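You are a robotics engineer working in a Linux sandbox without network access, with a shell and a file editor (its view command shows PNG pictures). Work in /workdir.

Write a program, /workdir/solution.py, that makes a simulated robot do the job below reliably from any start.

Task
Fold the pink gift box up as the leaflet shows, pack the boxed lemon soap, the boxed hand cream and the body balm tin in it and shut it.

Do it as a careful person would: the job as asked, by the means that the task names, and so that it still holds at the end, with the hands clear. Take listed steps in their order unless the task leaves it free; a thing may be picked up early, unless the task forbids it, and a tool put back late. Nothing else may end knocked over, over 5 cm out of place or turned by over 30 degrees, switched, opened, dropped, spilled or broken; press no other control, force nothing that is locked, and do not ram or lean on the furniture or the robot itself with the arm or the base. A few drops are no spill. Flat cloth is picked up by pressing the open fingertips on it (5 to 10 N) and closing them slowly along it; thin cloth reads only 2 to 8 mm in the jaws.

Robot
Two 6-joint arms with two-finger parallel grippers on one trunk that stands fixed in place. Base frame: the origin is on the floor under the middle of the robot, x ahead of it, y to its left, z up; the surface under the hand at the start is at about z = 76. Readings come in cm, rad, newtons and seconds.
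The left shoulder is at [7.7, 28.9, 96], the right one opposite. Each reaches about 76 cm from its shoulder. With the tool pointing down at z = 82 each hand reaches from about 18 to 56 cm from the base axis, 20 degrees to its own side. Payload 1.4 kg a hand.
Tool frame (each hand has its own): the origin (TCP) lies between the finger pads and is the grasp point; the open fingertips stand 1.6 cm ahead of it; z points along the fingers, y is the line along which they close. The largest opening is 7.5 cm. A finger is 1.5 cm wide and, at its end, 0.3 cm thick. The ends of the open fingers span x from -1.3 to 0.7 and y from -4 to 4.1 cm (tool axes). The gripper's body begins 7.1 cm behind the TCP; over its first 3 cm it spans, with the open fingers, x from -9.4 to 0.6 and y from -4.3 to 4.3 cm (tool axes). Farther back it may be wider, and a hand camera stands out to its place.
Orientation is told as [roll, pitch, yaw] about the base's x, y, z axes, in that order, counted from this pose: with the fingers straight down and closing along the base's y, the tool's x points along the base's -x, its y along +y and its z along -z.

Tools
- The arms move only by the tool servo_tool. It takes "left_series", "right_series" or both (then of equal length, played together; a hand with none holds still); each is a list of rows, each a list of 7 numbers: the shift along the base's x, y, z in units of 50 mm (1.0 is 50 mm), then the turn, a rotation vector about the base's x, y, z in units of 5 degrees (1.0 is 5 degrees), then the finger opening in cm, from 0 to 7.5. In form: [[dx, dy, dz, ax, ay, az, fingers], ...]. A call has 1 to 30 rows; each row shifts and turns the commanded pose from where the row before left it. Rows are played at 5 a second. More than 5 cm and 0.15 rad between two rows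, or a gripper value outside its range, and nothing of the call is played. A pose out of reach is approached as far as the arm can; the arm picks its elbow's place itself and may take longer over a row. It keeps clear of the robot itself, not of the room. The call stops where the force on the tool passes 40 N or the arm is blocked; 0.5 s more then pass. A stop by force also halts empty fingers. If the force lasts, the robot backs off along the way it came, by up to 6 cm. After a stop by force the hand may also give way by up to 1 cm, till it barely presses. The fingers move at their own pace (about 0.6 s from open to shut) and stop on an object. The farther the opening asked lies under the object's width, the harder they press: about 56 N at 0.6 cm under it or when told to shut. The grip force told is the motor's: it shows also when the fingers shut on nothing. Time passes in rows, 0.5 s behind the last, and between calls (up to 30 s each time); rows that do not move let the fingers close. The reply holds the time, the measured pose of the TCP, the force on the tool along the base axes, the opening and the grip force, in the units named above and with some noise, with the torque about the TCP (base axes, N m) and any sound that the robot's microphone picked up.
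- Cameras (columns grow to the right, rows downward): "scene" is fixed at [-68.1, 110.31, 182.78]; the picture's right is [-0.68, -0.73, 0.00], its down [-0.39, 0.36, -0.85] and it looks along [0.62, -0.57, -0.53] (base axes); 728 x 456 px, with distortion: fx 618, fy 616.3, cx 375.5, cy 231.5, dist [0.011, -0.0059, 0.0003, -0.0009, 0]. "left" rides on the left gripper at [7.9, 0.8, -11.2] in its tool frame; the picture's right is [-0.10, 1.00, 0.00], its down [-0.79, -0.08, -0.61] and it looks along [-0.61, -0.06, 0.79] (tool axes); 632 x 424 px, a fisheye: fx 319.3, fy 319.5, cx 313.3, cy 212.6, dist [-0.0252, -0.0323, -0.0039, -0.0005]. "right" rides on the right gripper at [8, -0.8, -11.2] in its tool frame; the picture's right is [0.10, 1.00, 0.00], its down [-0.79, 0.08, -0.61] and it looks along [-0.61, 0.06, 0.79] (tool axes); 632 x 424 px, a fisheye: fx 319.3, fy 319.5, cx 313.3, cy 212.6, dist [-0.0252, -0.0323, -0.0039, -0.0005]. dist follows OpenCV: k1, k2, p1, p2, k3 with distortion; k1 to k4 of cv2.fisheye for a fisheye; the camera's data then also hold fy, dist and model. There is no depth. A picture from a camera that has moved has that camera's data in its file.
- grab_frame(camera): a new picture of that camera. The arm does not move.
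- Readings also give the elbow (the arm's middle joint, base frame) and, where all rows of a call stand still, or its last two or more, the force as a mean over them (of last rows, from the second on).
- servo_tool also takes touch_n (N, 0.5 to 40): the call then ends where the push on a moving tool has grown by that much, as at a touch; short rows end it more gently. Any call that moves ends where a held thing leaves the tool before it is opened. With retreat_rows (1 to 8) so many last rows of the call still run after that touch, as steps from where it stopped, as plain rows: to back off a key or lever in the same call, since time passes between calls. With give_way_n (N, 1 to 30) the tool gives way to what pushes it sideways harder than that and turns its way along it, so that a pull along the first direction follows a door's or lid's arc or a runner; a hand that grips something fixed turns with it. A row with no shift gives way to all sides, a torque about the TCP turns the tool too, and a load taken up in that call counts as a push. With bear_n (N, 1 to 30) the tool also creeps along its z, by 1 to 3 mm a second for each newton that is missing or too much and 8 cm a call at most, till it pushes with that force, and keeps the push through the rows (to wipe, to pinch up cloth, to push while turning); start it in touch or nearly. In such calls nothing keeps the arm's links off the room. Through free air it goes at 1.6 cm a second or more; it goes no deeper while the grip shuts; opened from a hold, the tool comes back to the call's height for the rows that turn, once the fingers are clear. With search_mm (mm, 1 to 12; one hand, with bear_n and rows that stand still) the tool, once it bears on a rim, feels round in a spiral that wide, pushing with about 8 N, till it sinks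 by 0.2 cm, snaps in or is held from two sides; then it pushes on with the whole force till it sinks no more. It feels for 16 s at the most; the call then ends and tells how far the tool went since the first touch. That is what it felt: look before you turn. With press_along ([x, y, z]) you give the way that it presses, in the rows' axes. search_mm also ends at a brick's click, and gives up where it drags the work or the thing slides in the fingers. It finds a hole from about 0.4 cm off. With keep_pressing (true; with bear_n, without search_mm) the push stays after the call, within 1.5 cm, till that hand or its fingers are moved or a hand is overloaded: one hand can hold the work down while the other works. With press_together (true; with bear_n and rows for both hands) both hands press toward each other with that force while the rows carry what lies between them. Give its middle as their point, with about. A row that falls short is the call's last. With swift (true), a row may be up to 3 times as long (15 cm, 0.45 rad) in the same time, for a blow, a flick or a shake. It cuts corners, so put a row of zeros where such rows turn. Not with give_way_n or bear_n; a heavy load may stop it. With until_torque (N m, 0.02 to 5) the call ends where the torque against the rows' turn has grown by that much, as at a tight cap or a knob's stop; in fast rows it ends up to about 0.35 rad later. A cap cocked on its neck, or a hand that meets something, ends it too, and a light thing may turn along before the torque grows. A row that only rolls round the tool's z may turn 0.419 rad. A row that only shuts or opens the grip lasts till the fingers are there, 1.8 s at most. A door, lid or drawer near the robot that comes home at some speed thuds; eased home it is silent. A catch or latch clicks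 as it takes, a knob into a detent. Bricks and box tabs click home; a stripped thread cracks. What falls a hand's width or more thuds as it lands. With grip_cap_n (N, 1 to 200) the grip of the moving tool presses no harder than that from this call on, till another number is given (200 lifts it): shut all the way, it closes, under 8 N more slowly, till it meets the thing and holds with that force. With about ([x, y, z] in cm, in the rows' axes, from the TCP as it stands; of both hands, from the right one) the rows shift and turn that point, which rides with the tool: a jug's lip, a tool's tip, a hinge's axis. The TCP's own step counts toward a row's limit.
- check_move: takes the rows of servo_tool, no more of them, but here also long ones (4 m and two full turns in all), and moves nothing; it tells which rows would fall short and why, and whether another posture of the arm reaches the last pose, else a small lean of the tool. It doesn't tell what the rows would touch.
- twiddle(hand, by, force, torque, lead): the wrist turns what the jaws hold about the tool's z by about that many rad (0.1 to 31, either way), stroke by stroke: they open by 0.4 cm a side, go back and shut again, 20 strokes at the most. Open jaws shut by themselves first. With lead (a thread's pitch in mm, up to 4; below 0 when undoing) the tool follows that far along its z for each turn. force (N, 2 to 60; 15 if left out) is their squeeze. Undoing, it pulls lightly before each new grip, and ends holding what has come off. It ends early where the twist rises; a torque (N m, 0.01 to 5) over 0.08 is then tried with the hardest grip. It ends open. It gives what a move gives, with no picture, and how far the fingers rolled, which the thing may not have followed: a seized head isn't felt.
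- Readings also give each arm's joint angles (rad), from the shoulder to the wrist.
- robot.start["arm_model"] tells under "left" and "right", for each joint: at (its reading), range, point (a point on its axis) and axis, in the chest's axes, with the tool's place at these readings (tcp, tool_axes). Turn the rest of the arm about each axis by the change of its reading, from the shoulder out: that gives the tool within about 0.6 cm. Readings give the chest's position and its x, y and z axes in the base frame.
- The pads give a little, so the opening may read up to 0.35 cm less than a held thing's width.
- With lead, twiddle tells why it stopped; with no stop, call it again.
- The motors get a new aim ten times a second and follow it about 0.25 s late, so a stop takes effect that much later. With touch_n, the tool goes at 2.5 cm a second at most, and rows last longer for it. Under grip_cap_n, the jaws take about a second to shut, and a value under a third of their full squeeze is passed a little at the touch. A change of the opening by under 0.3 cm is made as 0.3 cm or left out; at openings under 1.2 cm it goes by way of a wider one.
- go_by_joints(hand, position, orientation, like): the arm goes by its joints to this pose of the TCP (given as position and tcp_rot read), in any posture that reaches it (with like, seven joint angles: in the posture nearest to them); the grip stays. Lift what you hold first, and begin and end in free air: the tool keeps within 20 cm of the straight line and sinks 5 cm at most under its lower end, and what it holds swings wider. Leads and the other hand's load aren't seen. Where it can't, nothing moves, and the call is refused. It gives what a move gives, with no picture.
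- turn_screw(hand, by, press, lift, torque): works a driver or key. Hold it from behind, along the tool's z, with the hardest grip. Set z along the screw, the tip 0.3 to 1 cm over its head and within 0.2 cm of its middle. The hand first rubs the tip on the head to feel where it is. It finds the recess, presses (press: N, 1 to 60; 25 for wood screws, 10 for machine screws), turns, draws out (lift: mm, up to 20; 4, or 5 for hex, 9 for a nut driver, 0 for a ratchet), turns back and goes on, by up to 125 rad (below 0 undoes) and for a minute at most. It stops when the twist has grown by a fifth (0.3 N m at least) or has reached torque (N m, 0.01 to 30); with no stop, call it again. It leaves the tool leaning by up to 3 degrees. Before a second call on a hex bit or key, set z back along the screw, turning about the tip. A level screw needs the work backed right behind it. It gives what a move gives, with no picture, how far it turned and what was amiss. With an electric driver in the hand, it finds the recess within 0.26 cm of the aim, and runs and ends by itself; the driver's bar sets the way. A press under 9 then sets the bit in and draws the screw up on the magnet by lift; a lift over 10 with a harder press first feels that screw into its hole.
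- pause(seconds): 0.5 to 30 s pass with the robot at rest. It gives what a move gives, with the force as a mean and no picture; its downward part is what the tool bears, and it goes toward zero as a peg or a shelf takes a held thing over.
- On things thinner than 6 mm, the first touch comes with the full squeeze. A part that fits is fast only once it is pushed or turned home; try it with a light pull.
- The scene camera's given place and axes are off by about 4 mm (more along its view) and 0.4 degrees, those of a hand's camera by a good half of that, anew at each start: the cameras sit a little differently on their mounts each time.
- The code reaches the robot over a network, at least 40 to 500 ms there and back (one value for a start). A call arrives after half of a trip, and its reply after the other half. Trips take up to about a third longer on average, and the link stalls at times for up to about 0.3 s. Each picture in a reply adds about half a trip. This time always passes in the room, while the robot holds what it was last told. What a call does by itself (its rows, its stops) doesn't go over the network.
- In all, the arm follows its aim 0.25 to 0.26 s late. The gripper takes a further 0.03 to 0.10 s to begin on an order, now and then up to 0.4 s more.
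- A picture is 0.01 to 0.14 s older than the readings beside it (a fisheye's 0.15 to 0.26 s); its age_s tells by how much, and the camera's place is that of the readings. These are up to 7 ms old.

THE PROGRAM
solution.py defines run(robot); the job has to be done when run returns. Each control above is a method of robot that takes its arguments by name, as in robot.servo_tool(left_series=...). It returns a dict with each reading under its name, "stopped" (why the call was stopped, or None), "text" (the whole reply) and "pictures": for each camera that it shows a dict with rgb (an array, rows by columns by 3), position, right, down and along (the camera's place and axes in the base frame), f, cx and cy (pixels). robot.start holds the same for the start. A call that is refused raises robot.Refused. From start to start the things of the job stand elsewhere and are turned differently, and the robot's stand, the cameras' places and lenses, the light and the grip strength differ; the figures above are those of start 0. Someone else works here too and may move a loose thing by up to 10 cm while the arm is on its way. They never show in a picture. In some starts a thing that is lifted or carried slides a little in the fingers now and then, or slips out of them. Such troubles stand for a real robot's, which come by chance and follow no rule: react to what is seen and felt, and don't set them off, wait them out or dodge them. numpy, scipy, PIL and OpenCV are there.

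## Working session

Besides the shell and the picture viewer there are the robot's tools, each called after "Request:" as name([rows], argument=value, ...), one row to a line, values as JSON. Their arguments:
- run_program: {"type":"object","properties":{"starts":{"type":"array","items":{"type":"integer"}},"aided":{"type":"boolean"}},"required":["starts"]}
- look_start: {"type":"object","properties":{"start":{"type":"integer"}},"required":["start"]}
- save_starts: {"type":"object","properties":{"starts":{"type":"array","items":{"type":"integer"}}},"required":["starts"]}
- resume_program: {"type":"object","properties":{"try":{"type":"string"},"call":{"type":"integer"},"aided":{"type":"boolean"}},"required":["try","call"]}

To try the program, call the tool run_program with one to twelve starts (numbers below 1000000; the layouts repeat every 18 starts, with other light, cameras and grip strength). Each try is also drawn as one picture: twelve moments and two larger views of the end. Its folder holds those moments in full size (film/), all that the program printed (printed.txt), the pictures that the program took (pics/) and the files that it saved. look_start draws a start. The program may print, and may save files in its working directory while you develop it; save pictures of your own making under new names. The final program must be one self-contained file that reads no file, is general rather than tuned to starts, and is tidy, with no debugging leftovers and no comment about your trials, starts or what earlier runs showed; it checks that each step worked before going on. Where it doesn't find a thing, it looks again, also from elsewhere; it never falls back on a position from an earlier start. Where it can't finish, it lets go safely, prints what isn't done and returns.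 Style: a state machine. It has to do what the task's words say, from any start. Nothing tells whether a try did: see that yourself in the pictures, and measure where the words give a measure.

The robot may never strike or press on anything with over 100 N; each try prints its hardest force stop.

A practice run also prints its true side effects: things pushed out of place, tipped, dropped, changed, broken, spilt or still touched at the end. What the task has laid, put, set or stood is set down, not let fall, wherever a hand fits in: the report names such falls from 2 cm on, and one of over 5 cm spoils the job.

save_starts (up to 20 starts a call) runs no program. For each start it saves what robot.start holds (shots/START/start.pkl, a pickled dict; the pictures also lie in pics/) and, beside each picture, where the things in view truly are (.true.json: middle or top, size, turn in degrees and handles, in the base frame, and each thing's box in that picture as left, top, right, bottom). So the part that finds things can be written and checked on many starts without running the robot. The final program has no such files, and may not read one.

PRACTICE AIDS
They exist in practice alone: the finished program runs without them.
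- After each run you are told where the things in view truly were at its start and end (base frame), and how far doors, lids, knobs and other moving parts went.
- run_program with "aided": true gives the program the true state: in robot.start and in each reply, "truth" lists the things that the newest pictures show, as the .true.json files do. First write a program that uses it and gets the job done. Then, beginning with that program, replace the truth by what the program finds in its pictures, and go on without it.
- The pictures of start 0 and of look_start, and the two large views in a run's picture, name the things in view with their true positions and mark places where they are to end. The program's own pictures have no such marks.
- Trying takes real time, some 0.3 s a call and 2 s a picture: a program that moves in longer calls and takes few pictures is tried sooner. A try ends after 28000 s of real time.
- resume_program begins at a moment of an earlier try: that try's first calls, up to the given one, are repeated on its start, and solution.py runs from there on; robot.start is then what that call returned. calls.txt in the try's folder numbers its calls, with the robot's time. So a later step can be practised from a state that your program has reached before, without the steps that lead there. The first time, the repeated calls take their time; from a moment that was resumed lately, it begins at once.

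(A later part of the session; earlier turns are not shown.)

```bash
cd /workdir; ls -la . src dev; wc -l src/* dev/lib*.py dev/plan.py dev/geo.py
```

```text
.:
total 100
drwxr-xr-x  9 agent agent  4096 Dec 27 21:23 .
drwxr-xr-x 22 root  root   4096 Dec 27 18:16 ..
drwxr-xr-x  2 agent agent  4096 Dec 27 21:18 __pycache__
drwxr-xr-x  2 agent agent  4096 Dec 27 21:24 dev
drwxr-xr-x  2 agent agent  4096 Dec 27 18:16 pics
drwxr-xr-x 56 agent agent  4096 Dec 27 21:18 runs
drwxr-xr-x 20 agent agent  4096 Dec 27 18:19 shots
-rw-r--r--  1 agent agent 50061 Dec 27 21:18 solution.py
drwxr-xr-x  2 agent agent  4096 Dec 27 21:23 src
drwxr-xr-x  3 agent agent  4096 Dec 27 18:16 start0
-rw-r--r--  1 agent agent   584 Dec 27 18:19 tab.py

dev:
total 312
drwxr-xr-x 2 agent agent  4096 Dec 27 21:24 .
drwxr-xr-x 9 agent agent  4096 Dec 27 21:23 ..
-rw-r--r-- 1 agent agent   234 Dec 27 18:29 blob.py
-rw-r--r-- 1 agent agent  3357 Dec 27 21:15 blob_.py
-rw-r--r-- 1 agent agent   905 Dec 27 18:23 e1.py
-rw-r--r-- 1 agent agent   784 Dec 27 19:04 e10.py
-rw-r--r-- 1 agent agent  1077 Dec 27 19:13 e11.py
-rw-r--r-- 1 agent agent  1068 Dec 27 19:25 e12.py
-rw-r--r-- 1 agent agent   450 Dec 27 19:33 e13.py
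-rw-r--r-- 1 agent agent   976 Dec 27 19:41 e14.py
-rw-r--r-- 1 agent agent  1265 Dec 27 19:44 e15.py
-rw-r--r-- 1 agent agent  1065 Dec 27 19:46 e16.py
-rw-r--r-- 1 agent agent   600 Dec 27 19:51 e17.py
-rw-r--r-- 1 agent agent   929 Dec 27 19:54 e18.py
-rw-r--r-- 1 agent agent   997 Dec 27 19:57 e19.py
-rw-r--r-- 1 agent agent   341 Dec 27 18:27 e2.py
-rw-r--r-- 1 agent agent   612 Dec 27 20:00 e20.py
-rw-r--r-- 1 agent agent   704 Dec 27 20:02 e21.py
-rw-r--r-- 1 agent agent   699 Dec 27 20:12 e22.py
-rw-r--r-- 1 agent agent   601 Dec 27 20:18 e23.py
-rw-r--r-- 1 agent agent  1091 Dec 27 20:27 e24.py
-rw-r--r-- 1 agent agent   683 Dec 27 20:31 e25.py
-rw-r--r-- 1 agent agent   488 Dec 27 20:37 e26.py
-rw-r--r-- 1 agent agent   574 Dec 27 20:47 e27.py
-rw-r--r-- 1 agent agent   942 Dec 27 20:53 e28.py
-rw-r--r-- 1 agent agent   627 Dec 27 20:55 e29.py
-rw-r--r-- 1 agent agent   798 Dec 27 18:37 e3.py
-rw-r--r-- 1 agent agent   548 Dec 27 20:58 e30.py
-rw-r--r-- 1 agent agent   823 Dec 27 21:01 e31.py
-rw-r--r-- 1 agent agent   634 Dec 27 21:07 e32.py
-rw-r--r-- 1 agent agent   418 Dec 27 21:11 e33.py
-rw-r--r-- 1 agent agent   106 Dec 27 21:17 e34.py
-rw-r--r-- 1 agent agent  2348 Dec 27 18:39 e4.py
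-rw-r--r-- 1 agent agent   842 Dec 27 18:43 e5.py
-rw-r--r-- 1 agent agent   850 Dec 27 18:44 e6.py
-rw-r--r-- 1 agent agent   506 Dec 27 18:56 e7.py
-rw-r--r-- 1 agent agent   683 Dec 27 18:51 e8.py
-rw-r--r-- 1 agent agent   668 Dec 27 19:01 e9.py
-rw-r--r-- 1 agent agent  2657 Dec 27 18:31 fing.py
-rw-r--r-- 1 agent agent  3719 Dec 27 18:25 fit0.py
-rw-r--r-- 1 agent agent  1154 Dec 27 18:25 fit1.py
-rw-r--r-- 1 agent agent  1543 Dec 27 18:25 fit2.py
-rw-r--r-- 1 agent agent   857 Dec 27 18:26 fit3.py
-rw-r--r-- 1 agent agent  1276 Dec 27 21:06 g1.py
-rw-r--r-- 1 agent agent  3307 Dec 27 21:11 geo.py
-rw-r--r-- 1 agent agent  1745 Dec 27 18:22 kin.py
-rw-r--r-- 1 agent agent   539 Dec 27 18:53 kq.py
-rw-r--r-- 1 agent agent   638 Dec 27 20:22 leaf.py
-rw-r--r-- 1 agent agent  5596 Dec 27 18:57 lib0.py
-rw-r--r-- 1 agent agent 10491 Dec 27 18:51 lib1.py
-rw-r--r-- 1 agent agent  6885 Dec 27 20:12 lib2.py
-rw-r--r-- 1 agent agent  4019 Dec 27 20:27 lib3.py
-rw-r--r-- 1 agent agent  2373 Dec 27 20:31 lib4.py
-rw-r--r-- 1 agent agent  3938 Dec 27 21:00 lib5.py
-rw-r--r-- 1 agent agent  7300 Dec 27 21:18 lib6.py
-rwxr-xr-x 1 agent agent   107 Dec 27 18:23 mk.sh
-rw-r--r-- 1 agent agent  2070 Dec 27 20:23 mock.py
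-rw-r--r-- 1 agent agent  2689 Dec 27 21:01 plan.py
-rwxr-xr-x 1 agent agent   196 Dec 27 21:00 pr.sh
-rw-r--r-- 1 agent agent   719 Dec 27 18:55 t1.py
-rw-r--r-- 1 agent agent   864 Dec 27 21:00 t10.py
-rw-r--r-- 1 agent agent   326 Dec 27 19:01 t2.py
-rw-r--r-- 1 agent agent   729 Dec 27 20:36 t3.py
-rw-r--r-- 1 agent agent  1148 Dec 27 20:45 t4.py
-rw-r--r-- 1 agent agent   732 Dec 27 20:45 t5.py
-rw-r--r-- 1 agent agent   562 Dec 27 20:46 t6.py
-rw-r--r-- 1 agent agent   593 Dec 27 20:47 t7.py
-rw-r--r-- 1 agent agent   376 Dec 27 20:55 t8.py
-rw-r--r-- 1 agent agent   675 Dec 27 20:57 t9.py
-rw-r--r-- 1 agent agent   935 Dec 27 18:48 top.py
-rw-r--r-- 1 agent agent  1405 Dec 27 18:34 util.py
-rw-r--r-- 1 agent agent  3093 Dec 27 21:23 v1.py
-rw-r--r-- 1 agent agent  1097 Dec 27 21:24 v2.py

src:
total 36
drwxr-xr-x 2 agent agent  4096 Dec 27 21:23 .
drwxr-xr-x 9 agent agent  4096 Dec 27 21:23 ..
-rw-r--r-- 1 agent agent  6634 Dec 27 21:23 a_geom.py
-rw-r--r-- 1 agent agent  6655 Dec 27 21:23 b_box.py
-rw-r--r-- 1 agent agent 10277 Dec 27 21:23 c_vision.py
  172 src/a_geom.py
  149 src/b_box.py
  173 src/c_vision.py
   94 dev/lib0.py
  150 dev/lib1.py
  103 dev/lib2.py
   53 dev/lib3.py
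   28 dev/lib4.py
   55 dev/lib5.py
   83 dev/lib6.py
   38 dev/plan.py
   48 dev/geo.py
 1146 total
```

```bash
cd /workdir; cat src/a_geom.py src/b_box.py
```

```text
"""Fold the pink gift box as its leaflet shows, pack the three toiletries and shut the lid.

Lengths are in cm. The box's own axes are u (away from the robot), v (to the box's front)
and z (up from the table). A hand's place is the point between its fingertips.
"""
import itertools

import cv2
import numpy as np
from scipy.ndimage import map_coordinates
from scipy.optimize import least_squares
from scipy.spatial.transform import Rotation

rad, deg, norm = np.radians, np.degrees, np.linalg.norm
U, V, UP = np.eye(3)
ZERO = np.zeros(3)
TABLE = 76.0
LEFT, RIGHT = HANDS = ('left', 'right')
SIDE = {LEFT: 1., RIGHT: -1.}
OTHER = {LEFT: RIGHT, RIGHT: LEFT}


class Setback(Exception):
    """A step did not go as it should have."""


# ---------------------------------------------------------------- geometry

def vec(*values):
    return np.array(values, float)


def unit(v):
    return v / (norm(v, axis=-1, keepdims=True) + 1e-12)


def turn(rotvec):
    return cv2.Rodrigues(np.asarray(rotvec, float))[0]


def rotvec(R):
    return Rotation.from_matrix(R).as_rotvec()


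def rx(a):
    c, s = np.cos(a), np.sin(a)
    return np.array([[1, 0, 0], [0, c, -s], [0, s, c]])


def ry(a):
    c, s = np.cos(a), np.sin(a)
    return np.array([[c, 0, s], [0, 1, 0], [-s, 0, c]])


def rz(a):
    c, s = np.cos(a), np.sin(a)
    return np.array([[c, -s, 0], [s, c, 0], [0, 0, 1]])


def wrap(a):
    return (a + np.pi) % (2 * np.pi) - np.pi


def polar(first, second, degrees):
    """The direction that is turned from the first one toward the second."""
    return np.cos(rad(degrees)) * first + np.sin(rad(degrees)) * second


def segment_distance(points, a, b):
    t = np.clip((points - a) @ (b - a) / ((b - a) @ (b - a)), 0, 1)
    return norm(points - a - t[:, None] * (b - a), axis=1)


# ---------------------------------------------------------------- the arms' build

DOWN = np.diag([-1., 1, -1])
TIP = vec(0, 0, 1.66)
LIMITS = np.array([[-2.583, 3.019], [-1.536, 2.059], [0.035, 3.054],
                   [-1.536, 1.536], [0.035, 3.107], [-2.059, 2.059]])
STIFFNESS = vec(80, 80, 80, 10, 10, 10)
UPPER_ARM, FOREARM, FOREARM_KINK = 26.4, np.hypot(24.5, 6), np.arctan2(6, 24.5)
LINK_WEIGHTS = vec(1.4, 1, .45, .4, .65) * 9.81


def hand(yaw=0, lean_u=0, lean_v=0):
    """Tool axes: fingers down, turned by yaw, then tipped toward +v and +u (degrees)."""
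    return ry(-rad(lean_u)) @ rx(rad(lean_v)) @ rz(rad(yaw)) @ DOWN


def forward(h, q):
    """Fingertips, tool axes, and each joint's place and axis, for joint angles q."""
    s = SIDE[h]
    base, Ra = vec(6, 30 * s, 96), rz(-s * q[0])
    shoulder, Rb = base + 2 * Ra[:, 0], Ra @ ry(q[1])
    elbow, Rc = shoulder + UPPER_ARM * Rb[:, 2], Rb @ ry(q[2] - np.pi / 2)
    wrist, Rd = elbow + Rc @ vec(24.5, 0, 6), Rc @ ry(q[3] - np.pi / 2)
    palm, Re = wrist - 7.4 * Rd[:, 2], Rd @ rx(s * (q[4] - np.pi / 2))
    R = Re @ rz(s * q[5]) @ DOWN
    places = np.array([base, shoulder, elbow, wrist, palm, palm])
    axes = np.array([-s * UP, Ra[:, 1], Ra[:, 1], Ra[:, 1], s * Rd[:, 0], s * Re[:, 2]])
    return palm + R @ (vec(4.4, 0, 16.63) + TIP), R, places, axes


def inverse(h, tip, R):
    """Joint angles for a pose, and the margin (rad) to the nearest limit; below 0 is out of reach."""
    s = SIDE[h]
    palm = tip - R @ (vec(4.4, 0, 16.63) + TIP) - vec(6, 30 * s, 96)
    azimuth = np.arctan2(palm[1], palm[0])
    z = rz(-azimuth) @ R[:, 2]
    sideways, pitch = np.arcsin(np.clip(z[1], -1, 1)), np.arctan2(-z[0], -z[2])
    out, up = np.hypot(palm[0], palm[1]) - 2 + 7.4 * np.sin(pitch), palm[2] + 7.4 * np.cos(pitch)
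    span = np.hypot(out, up)
    bend = np.arccos(np.clip((span ** 2 - UPPER_ARM ** 2 - FOREARM ** 2) / (2 * UPPER_ARM * FOREARM), -1, 1))
    q1 = np.arctan2(out, up) - np.arctan2(FOREARM * np.sin(bend), UPPER_ARM + FOREARM * np.cos(bend))
    q2 = bend + FOREARM_KINK
    roll = (rz(azimuth) @ ry(pitch) @ rx(sideways)).T @ R @ DOWN
    q = vec(-s * azimuth, q1, q2, wrap(pitch + np.pi - q1 - q2), np.pi / 2 + s * sideways,
            s * np.arctan2(roll[1, 0], roll[0, 0]))
    return q, min(joint_margin(q), (UPPER_ARM + FOREARM - span) / 10)


def joint_margin(q):
    return min((q - LIMITS[:, 0]).min(), (LIMITS[:, 1] - q).min())


def gravity_torque(h, q):
    _, R, P, axes = forward(h, q)
    middles = np.vstack([(P[1:4] + P[2:5]) / 2, P[4] + 3 * R[:, 2], P[4] + 8 * R[:, 2] + R[:, 0]])
    torque = np.zeros(6)
    for i in range(1, 6):
        lever = LINK_WEIGHTS[i - 1:] @ (middles[i - 1:] - P[i]) / 100
        torque[i] = lever[0] * axes[i, 1] - lever[1] * axes[i, 0]
    return torque


def hand_distance(points, opening):
    """Signed distance of points (tool axes, from the fingertips) to the fingers, body and camera."""
    def solid(*faces):
        faces = np.array(faces)
        return norm(np.maximum(faces, 0), axis=0) + np.minimum(faces.max(0), 0)

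    top = np.maximum
    x, wide, back = points[..., 0], np.abs(points[..., 1]), -points[..., 2]
    y = wide - opening / 2
    return np.min([
        solid(top(-back, back - 3), top(x - .67 - .06 * back, (-.54 - .73 * back - x) / 1.24),
              top(-y, y - .27 - .13 * back)),
        solid(top(3 - back, back - 8), top(x - 1, top((2.37 - 1.7 * back - x) / 1.97, -9.2 - x)),
              top(-y, top((y + .6 - .42 * back) / 1.08, y - 2.3))),
        solid(top(7.6 - back, back - 10.8), top(x - .7, -9.4 - x), wide - 4.4),
        solid(top(10 - back, back - 22), np.hypot(x + 4.4, wide) - 3.3),
        solid(top(11.3 - back, back - 17), top(x - 10.8, -x), wide - 2.6)], axis=0)


def hand_corners(opening):
    """Corners of the hand's outline, in tool axes from the fingertips."""
    rings = ((0, (-.54, .67), opening / 2 + .27), (3, (-2.8, .9), opening / 2 + .66),
             (7, (-9.3, 1), opening / 2 + 2.3), (10.8, (-9.4, .7), 4.4),
             (11.3, (6, 10.8), 2.6), (17, (-7.7, 3, 10.8), 2.6))
    return np.array([(x, s * y, -back) for back, xs, y in rings for x in xs for s in (-1, 1)])


def arm_balls(h, q, with_hand=True):
    """Balls (x, y, z, radius) that roughly cover an arm."""
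    tip, R, P, _ = forward(h, q)
    balls = [np.c_[np.linspace(a, b, 8), np.full(8, 4.)] for a, b in zip(P[1:4], P[2:5])]
    if with_hand:
        parts = np.array([(0, -3.8, -1, 1.5), (0, 3.8, -1, 1.5), (0, 0, -1, 1.5), (-1.5, -3.5, -4.5, 3),
                          (-1.5, 3.5, -4.5, 3), (-1.5, -3, -8.5, 4), (-1.5, 3, -8.5, 4), (-7, -3, -8.5, 4),
                          (-7, 3, -8.5, 4), (-4.4, 0, -14, 4), (3, 0, -15, 2), (8.5, 0, -13.5, 3)])
        balls.append(np.c_[parts[:, :3] @ R.T + tip, parts[:, 3]])
    return np.vstack(balls)


# ---------------------------------------------------------------- the box

HALF_CARD = 0.135
SIDE_CREASE, WALL_CREASE, EAR_CREASE, WING_CREASE = 9.15, 8.65, 8.35, 8.7
WALL, WALL_TOP, LID, FLAP = 5.11, 0.7, 16.27, 4.27
FAR, NEAR, FRONT, BACK = 1, -1, 1, -1


def side_name(su):
    return ('far' if su == FAR else 'near') + ' side'


def ear_name(su, sv):
    return ('far' if su == FAR else 'near') + (' front' if sv == FRONT else ' back') + ' ear'


def wing_name(su):
    return ('far' if su == FAR else 'near') + ' wing'


def blank_panels():
    """name: (parent, a point of its crease, the way out from the crease, outline) on the flat blank."""
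    def mirrored(*half):
        return np.array(half + tuple((-u, v) for u, v in half[::-1]))

    panels = {
        'base': (None, ZERO, V, mirrored((9.15, -8.65), (9.15, 8.65))),
        'front wall': ('base', 8.65 * V, V, mirrored((8.9, 8.65), (8.9, 13.75))),
        'wall top': ('front wall', 13.75 * V, V, mirrored((8.8, 13.75), (8.8, 14.45))),
        'inner wall': ('wall top', 14.45 * V, V, mirrored((8.63, 14.45), (8.63, 19.38))),
        'back wall': ('base', -8.65 * V, -V, mirrored((8.9, -13.76), (8.9, -8.65))),
        'lid': ('back wall', -13.76 * V, -V, mirrored((8.7, -30.03), (8.7, -13.76))),
        'flap': ('lid', -30.03 * V, -V, mirrored((7.03, -34.3), (8.24, -30.03)))}
    side = np.array([(9.15, -8.35), (14.29, -8.35), (14.29, 8.35), (9.15, 8.35)])
    ear = np.array([(9.5, 8.35), (14.12, 8.35), (14.12, 12.2), (13.1, 14.28), (9.5, 14.28)])
    wing = np.array([(8.7, -14.3), (10.33, -15.15), (11.85, -16.87), (13, -19.2), (13, -27.78), (8.7, -29.43)])
    for su in (FAR, NEAR):
        panels[side_name(su)] = ('base', SIDE_CREASE * su * U, su * U, side * [su, 1])
        for sv in (FRONT, BACK):
            panels[ear_name(su, sv)] = (side_name(su), EAR_CREASE * sv * V, sv * V, ear * [su, sv])
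        panels[wing_name(su)] = ('lid', WING_CREASE * su * U, su * U, wing * [su, 1])
    return panels


class Blank:
    """The die-cut card: its panels, and points sampled over their faces and along their rims."""

    def __init__(self):
        self.panels = blank_panels()
        self.names = list(self.panels)
        count = len(self.names)
        self.parent = [p and self.names.index(p) for p, *_ in self.panels.values()]
        self.crease = np.array([p[1] for p in self.panels.values()])
        self.axis = np.cross([p[2] for p in self.panels.values()], UP)
        self.carried = np.eye(count)
        for i in range(1, count):
            self.carried[i] += self.carried[self.parent[i]]
        self.sides = np.zeros((count, 6, 3))
        rims = []
        for i, (*_, outline) in enumerate(self.panels.values()):
            for k, (a, b) in enumerate(zip(outline, np.roll(outline, -1, 0))):
                length, along = norm(b - a), unit(b - a)
                out = vec(along[1], -along[0])
                out *= np.sign(out @ (a - outline.mean(0)))
                self.sides[i, k] = *out, -out @ a
                rims += [(i, *(a + t * along), 0, *out, 0) for t in np.arange(.45, length - .3, .55)]
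        rims = np.array(rims)
        self.rim_panel, self.rim, self.rim_out = rims[:, 0].astype(int), rims[:, 1:4], rims[:, 4:]
        self.rim_cut = ~self.covering(self.rim + .05 * self.rim_out).any(1)
        grid = np.array([(u, v, 0) for u in np.arange(-14, 14.1, 1.4) for v in np.arange(-34, 19.5, 1.4)])
        inside, self.face_panel = np.nonzero(self.covering(grid))
        self.face = grid[inside]

    def covering(self, points):
        """Which panels cover each point of the flat blank."""
        return (np.einsum('pkj,nj->npk', self.sides[..., :2], points[:, :2]) + self.sides[..., 2] <= 0).all(2)


BLANK = Blank()


class Box:
    """The belief about the box: place, turn and crease angles (state), and their covariance."""

    def __init__(self):
        self.state = np.zeros(2 + len(BLANK.names))
        self.cov = np.diag(np.r_[9, 9, .02, np.full(len(BLANK.names) - 1, 1e-5)])
        self.tilt = 0.

    def __getitem__(self, name):
        return deg(self.state[2 + BLANK.names.index(name)])

    def expect(self, name, angle=None, spread=2.):
        """Say at what angle a crease should now stand, and how sure that is (degrees)."""
        i = 2 + BLANK.names.index(name)
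        if angle is not None:
            self.state[i] = rad(angle)
        self.cov[i], self.cov[:, i] = 0, 0
        self.cov[i, i] = rad(spread) ** 2

    def loosen(self, shift=.8, degrees=2.5, creases=1.):
        """The box has been handled and may have given way by so much."""
        bent = np.abs(self.state[3:]) > rad(2)
        self.cov += np.diag(np.r_[shift, shift, rad(degrees), rad(creases) * (bent + .1)] ** 2)

    def axes(self):
        return rz(self.state[2])

    def world(self, points):
        return np.r_[self.state[:2], TABLE] + np.asarray(points, float) @ self.axes().T

    def local(self, points):
        return (points - np.r_[self.state[:2], TABLE]) @ self.axes()

    def frames(self):
        """Each panel's turn and shift from the flat blank to the robot's base frame."""
        R, t = [self.axes() @ rx(-rad(self.tilt))], [self.world(tilted(self.tilt, HALF_CARD * UP))]
        for i, angle in enumerate(self.state[3:], 1):
            fold, up = turn(angle * BLANK.axis[i]), BLANK.parent[i]
            R.append(R[up] @ fold)
            t.append(t[up] + R[up] @ (BLANK.crease[i] - fold @ BLANK.crease[i]))
        return np.array(R), np.array(t)

    def surface(self, rims=False):
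        """Points on the card, with the panel that each lies on."""
        points, panel = BLANK.face, BLANK.face_panel
        if rims:
            points, panel = np.vstack([points, BLANK.rim[::2]]), np.r_[panel, BLANK.rim_panel[::2]]
        R, t = self.frames()
        return np.einsum('nij,nj->ni', R[panel], points) + t[panel], panel


def tilted(degrees, point):
    """A point of the box when that is tipped up about its lower front edge."""
    edge = (WALL_CREASE + HALF_CARD) * V
    return edge + rx(-rad(degrees)) @ (point - edge)


def first_hits(frames, origin, points):
    """Where the ray from the origin through each point first meets card (1 is at the point)."""
    R, t = frames
    start = np.einsum('pji,pj->pi', R, origin - t)
    ray = np.einsum('pji,nj->npi', R, points - origin)
    reach = -start[:, 2] / np.where(np.abs(ray[..., 2]) < 1e-9, 1e-9, ray[..., 2])
    spot = start[:, :2] + reach[..., None] * ray[..., :2]
    inside = (np.einsum('pkj,npj->npk', BLANK.sides[..., :2], spot) + BLANK.sides[..., 2] <= .02).all(2)
    return np.where(inside & (reach > 0), reach, np.inf)
```

```bash
cd /workdir; cat src/c_vision.py; cat dev/v1.py
```

```text
# ---------------------------------------------------------------- pictures

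def camera_pose(picture):
    a, _, b = np.linalg.svd(np.array([picture['right'], picture['down'], picture['along']]).T)
    return np.array(picture['position'], float), a @ b


class View:
    """A picture with its camera's pose, its colour channels and what the robot hides of it."""

    def __init__(self, picture, position, axes, balls, own_hand=None):
        self.picture, self.position, self.axes, self.balls = picture, position, axes, balls
        self.rgb = picture['rgb'].astype(np.float32)
        self.light = self.rgb.sum(2) + 15
        self.red = self.rgb[..., 0] - self.rgb[..., 1]
        self.tint = self.red / self.light
        blue = cv2.GaussianBlur(self.rgb[..., 2] - self.rgb[..., 1], (0, 0), 1) / self.light
        self.pink = np.clip((self.tint - .045) / .045, 0, 1) * np.clip((blue + .075) / .03, 0, 1)
        self.clear = np.zeros(self.light.shape, np.uint8)
        self.clear[3:-3, 3:-3] = 1
        if own_hand:
            self.blank_out(*own_hand)

    def blank_out(self, tip, R, opening):
        """Leave out the fisheye's dark corners and the hand that carries it."""
        rows, columns = np.indices(self.clear.shape)
        self.clear[np.hypot(columns - self.picture['cx'], rows - self.picture['cy']) > .98 * self.picture['f']] = 0
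        finger = [(-.54, 0, 0), (.67, 0, 0), (.67, .27, 0), (-2.8, 0, -3), (.9, .66, -3)], \
                 [(-2.8, 0, -3), (.9, 0, -3), (.9, .66, -3), (-9, 0, -6.5), (1, 2, -6.5), (1, 0, -8), (1, 2, -8)]
        parts = [(np.array(p) + opening / 2 * V) * [1, s, 1] for p in finger for s in (-1, 1)]
        parts.append(np.array([(x, y, z) for x in (-9, .7) for y in (-4.8, 0, 4.8) for z in (-7.5, -14)]))
        mask = np.zeros_like(self.clear)
        for part in parts:
            cv2.fillConvexPoly(mask, cv2.convexHull(self.project(part @ R.T + tip).astype(np.int32)), 1)
        self.clear[cv2.dilate(mask, np.ones((11, 11), np.uint8)) > 0] = 0

    def project(self, points):
        p, k = self.picture, self.picture['dist']
        x, y, z = np.moveaxis((points - self.position) @ self.axes, -1, 0)
        if p['model'] == 'fisheye':
            r = np.maximum(np.hypot(x, y), 1e-9)
            angle = np.arctan2(r, z)
            t = np.minimum(angle, 1.25) ** 2
            gain = angle * (1 + t * (k[0] + t * (k[1] + t * (k[2] + t * k[3])))) / r
            x, y = x * gain, y * gain
        else:
            x, y = x / np.maximum(z, 1e-3), y / np.maximum(z, 1e-3)
            t = np.minimum(x * x + y * y, 2)
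            gain = 1 + t * (k[0] + t * (k[1] + t * k[4]))
            x, y = (x * gain + 2 * k[2] * x * y + k[3] * (t + 2 * x * x),
                    y * gain + 2 * k[3] * x * y + k[2] * (t + 2 * y * y))
        return np.stack([p['cx'] + p['f'] * x, p['cy'] + p['fy'] * y], -1)

    def slope(self, points, normals):
        """How fast each point's picture moves along its normal as the point moves along x, y, z."""
        at = self.project(points)
        return np.stack([((self.project(points + .01 * d) - at) * normals).sum(1) * 100 for d in np.eye(3)], 1)

    def sees(self, points):
        """Whether points are in the picture, with no part of the robot before them."""
        rays = points - self.position
        along = np.clip(unit(rays) @ (self.balls[:, :3] - self.position).T, 0, norm(rays, axis=1)[:, None])
        gaps = norm(self.position + along[..., None] * unit(rays)[:, None] - self.balls[:, :3], axis=2)
        return (gaps > self.balls[:, 3]).all(1) & (read(self.clear, self.project(points), 0) > 0)


def read(channel, pixels, order=1):
    return map_coordinates(channel, [pixels[..., 1], pixels[..., 0]], order=order)


def window_means(profiles, start, stop):
    """Means of each profile from start to stop (in samples, one pair a profile), about every sample."""
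    sums = np.c_[np.zeros(len(profiles)), np.cumsum(profiles, 1)]
    at = np.arange(profiles.shape[1])[None]
    a, b = (np.clip(at + np.reshape(k, (-1, 1)), 0, profiles.shape[1]) + np.zeros((len(profiles), 1), int)
            for k in (start, np.add(stop, 1)))
    return (np.take_along_axis(sums, b, 1) - np.take_along_axis(sums, a, 1)) / np.maximum(b - a, 1)


def centroid_near(weights, offsets, best, reach):
    weights = np.maximum(weights, 0) * (np.abs(offsets - offsets[best][:, None]) <= reach)
    return (weights * offsets).sum(1) / (weights.sum(1) + 1e-9)


def find_edges(view, inside, chroma, pixels, normals, ranges, strips, lined):
    """Shift along each normal to where a colour ends or, if lined, to a strip without that colour."""
    offsets = np.arange(-np.ceil(ranges.max()) - 9, np.ceil(ranges.max()) + 9.1, .5)
    spots = pixels[:, None] + offsets[:, None] * normals[:, None]
    colour, strength, light = read(inside, spots), read(chroma, spots), read(view.light, spots)
    half = np.clip(np.round(strips).astype(int), 1, 8)
    before, after = window_means(colour, -10, -2), window_means(colour, 2, 10)
    step = (before - after) * (window_means(light, 2 * half + 2, 2 * half + 8) > .6 * window_means(light, -10, -2))
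    tint = strength / (light + 1)
    flanks = np.minimum(window_means(tint, -half - 6, -half - 2), window_means(tint, half + 2, half + 6))
    groove = (flanks - window_means(tint, -half, half)) / np.maximum(flanks, .08) * (flanks > .07)
    score = np.where(lined[:, None], groove * 2.5, step)
    score *= (window_means(read(view.clear, spots, 0), -10, 10) > .99) & (np.abs(offsets) <= ranges[:, None])
    best = (np.minimum(score, 1.2) * (1 - .25 * (offsets / ranges[:, None]) ** 2)).argmax(1)
    rows = np.arange(len(best))
    shift = np.where(lined, centroid_near(flanks[rows, best][:, None] - tint, offsets, best, half[:, None] / 2 + 1),
                     centroid_near(-np.gradient(strength, axis=1), offsets, best, 2.5))
    return shift, score[rows, best] > .6


def box_edges(view, box):
    """The rims of the card that the view should show: as an outline, or as a cut edge before more card."""
    R, t = frames = box.frames()
    panel = BLANK.rim_panel
    point = np.einsum('nij,nj->ni', R[panel], BLANK.rim) + t[panel]
    out, face = np.einsum('nij,nj->ni', R[panel], BLANK.rim_out), R[panel, :, 2]
    along, ray, distance = np.cross(face, out), unit(point - view.position), norm(point - view.position, axis=1)
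    across = np.cross(along, ray)
    fine = norm(across, axis=1) > .3
    across = unit(across) * np.where((across * out).sum(1) < 0, -1, 1)[:, None]
    pixel = distance / view.picture['f']
    strip = np.abs((face * across).sum(1)) * 2 * HALF_CARD / pixel * BLANK.rim_cut * ((out * ray).sum(1) < 0)
    hits = first_hits(frames, view.position, point)
    hits[np.arange(len(point)), panel] = np.inf
    card = [np.isfinite(first_hits(frames, view.position, point + (k + np.sign(k) * strip / 2)[:, None]
                                   * pixel[:, None] * across)).any(1) for k in (-5, 3, 7)]
    lined = card[0] & card[1] & (strip > 1)
    keep = fine & (hits.min(1) > 1 - .35 / distance) & (lined | card[0] & ~card[1] & ~card[2]) & view.sees(point)
    shift = np.where(BLANK.rim_cut[:, None], -np.sign((face * ray).sum(1))[:, None] * face, across)
    point = point + HALF_CARD * shift * ~lined[:, None]
    at = view.project(point)
    tangent, outward = view.project(point + .02 * along) - at, view.project(point + .02 * across) - at
    normal = unit(tangent[:, ::-1] * [1, -1] + 1e-12)
    normal *= np.sign((normal * outward).sum(1))[:, None]
    pivots = np.einsum('pij,pj->pi', R, BLANK.crease) + t
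    swing = np.cross(np.einsum('pij,pj->pi', R, BLANK.axis), point[keep, None] - pivots)
    swing[:, 0] = np.cross(UP, point[keep] - t[0])
    motion = np.concatenate([np.broadcast_to([U, V], (keep.sum(), 2, 3)),
                             swing * BLANK.carried[panel[keep], :, None]], 1)
    return point[keep], normal[keep], strip[keep], lined[keep], motion, panel[keep]


class Fit:
    """The box and the camera's pose, fitted to the edges in one view."""

    def __init__(self, view, box, camera_spread):
        self.view, self.box = view, Box()
        self.box.state, self.box.tilt = box.state.copy(), box.tilt
        self.camera, self.share, self.count, self.support = np.zeros(6), 0., 0, np.zeros(len(BLANK.names))
        self.expected = self.support.copy()
        prior = np.zeros((len(box.state) + 6,) * 2)
        prior[:-6, :-6], prior[-6:, -6:] = box.cov, np.diag(camera_spread ** 2)
        self.cov, stiffness, start = prior, np.linalg.inv(prior), (view.position, view.axes)
        for scale in (1, 1, .6, .35, .2, .1, 0, 0):
            point, normal, strip, lined, motion, panel = box_edges(view, self.box)
            if len(point) < 15:
                break
            slope = view.slope(point, normal)
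            J = np.c_[np.einsum('nkj,nj->nk', motion, slope), -slope, np.cross(slope, point - view.position)]
            doubt = np.sqrt(np.maximum(((J @ (scale ** 2 * prior + self.cov)) * J).sum(1), 0))
            ranges = np.clip(2 * doubt, 3, 45)
            shift, found = find_edges(view, view.pink, view.red, view.project(point), normal, ranges, strip, lined)
            offset, step = np.r_[self.box.state - box.state, self.camera], np.zeros(len(prior))
            for width in (1, .5, .25, .15, .1):
                weight = found / (1 + ((shift - J @ step) / np.maximum(width * ranges, .8)) ** 2) ** 2 / 1.5 ** 2
                information = (J.T * weight) @ J + stiffness
                step = np.linalg.solve(information, (J.T * weight) @ shift - stiffness @ offset)
            self.cov = np.linalg.inv(information)
            self.box.state, self.camera = self.box.state + step[:-6], self.camera + step[-6:]
            view.position, view.axes = start[0] + self.camera[:3], turn(self.camera[3:]) @ start[1]
            good = found & (np.abs(shift - J @ step) < 1.5)
            self.count, self.share = good.sum(), good.mean()
            self.support, self.expected = good @ BLANK.carried[panel], BLANK.carried[panel].sum(0)
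            self.dbg = point, shift, found, good, lined, normal
        self.box.cov = self.cov[:-6, :-6]
        self.position, self.axes = view.position, view.axes
        view.position, view.axes = start
import pickle,glob,sys,base64,time
import util as O
src=lambda *n:exec(''.join(open(f'/workdir/src/{k}.py').read() for k in n),globals())
src('a_geom','b_box','c_vision')
np.set_printoptions(precision=2,suppress=True,linewidth=200)
NM=lambda n:{'lid flap':'flap'}.get(n,n).replace('right','near').replace('left','far').replace('lid wing','wing')
def truth_box(T,ang=None):
    T={NM(t['name'][14:]):t for t in T if t['name'].startswith('pink')}; b=Box()
    for n,a in (ang or {}).items(): b.expect(n,a,1)
    for n,t in T.items():
        if 'now' in t: b.expect(n,t['now'],1)
    if '' not in T: return None
    b.state[:3]=*T['']['centre'][:2],wrap(rad(T['']['yaw']-180)); b.tilt=T['']['tilt']
    P=[(BLANK.names.index(n or 'base'),t['centre']) for n,t in T.items() if n in ('','front wall','wall top','back wall','lid','near side','far side')]
    def f(x):
        b.state[:3]=x; R,t=b.frames()
        return np.concatenate([(R[i]@np.r_[(lambda o:(o.min(0)+o.max(0))/2)(BLANK.panels[BLANK.names[i]][3]),0]+t[i]-c)[:2] for i,c in P]+[[(x[2]-x0[2])*3]])
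    x0=b.state[:3].copy(); f(least_squares(f,x0).x); return b
def view_of(B,e):
    h=e['name']; pic=e['pic']; r=e['r']; q=B.cal.q_of(h,pic); g=O.grav(h,q)-STIFFNESS*(O.ik(h,*e['cmd'][h])[0]-q)
    p,R=B.cal.cam(h,q,g=g); tp,tR=B.cal.true(h,q,g=g); o=OTHER[h]
    return View(pic,p,R,np.vstack([arm_balls(o,O.read_q(r,o)+B.cal.x[o][:6])]),(tp+tR@TIP,tR,r[h+'_grip_width'])),tp+tR@TIP
def draw(F):
    v=F.view; im=v.picture['rgb'].copy(); im[v.clear==0]//=2; im[(v.clear==0),2]+=40; s=v.position,v.axes; v.position,v.axes=F.position,F.axes
    if hasattr(F,'dbg'):
        point,shift,found,good,lined,normal=F.dbg
        for p,f,g,l in zip(v.project(point),found,good,lined): cv2.circle(im,(int(p[0]*8),int(p[1]*8)),12,(0,255,255*int(l)) if g else (255,255,0) if f else (255,0,0),-1,cv2.LINE_AA,3)
    v.position,v.axes=s; return im
if __name__=='__main__':
    B=O.dev_state(7); ims=[]; ang={}
    for n in map(int,sys.argv[1:]):
        if n>=42: ang.update({side_name(s):88 for s in (1,-1)}|{ear_name(s,t):87 for s in (1,-1) for t in (1,-1)})
        if n>=45: ang.update({'front wall':90,'wall top':84,'inner wall':96})
        for i,e in enumerate(O.load(n)):
            if e['name']=='scene': continue
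            tb=truth_box((e['r'].get('truth') or [])+(e['truth'] or []),ang)
            if tb is None: continue
            ang={k:tb[k] for k in BLANK.names[1:]}; v,tip=view_of(B,e); b=Box(); b.state=tb.state.copy(); b.tilt=tb.tilt; b.cov=np.diag(np.r_[.8,.8,rad(2),np.where(np.abs(b.state[3:])>.03,rad(3),rad(.3))]**2)
            t0=time.time(); F=Fit(v,b,np.r_[.2,.2,.3,rad([.35]*3)]); t2=F.position+F.axes@v.axes.T@(tip-v.position); err=F.box.local(t2)-tb.local(tip); d=deg(F.box.state-tb.state)
            print(n,i,e['name'][0],'tip',np.round(tip-[0,0,76]),'true-believed',err,'yaw %.1f'%d[2],'sd',np.sqrt(np.diag(F.cov)[:2]),F.count,'%.2f'%F.share,{BLANK.names[k]:round(d[k+2],1) for k in range(1,15) if abs(d[k+2])>2},'%.2fs'%(time.time()-t0)); ims.append(draw(F))
    pickle.dump(ims,open('/tmp/ims.pkl','wb'))
```

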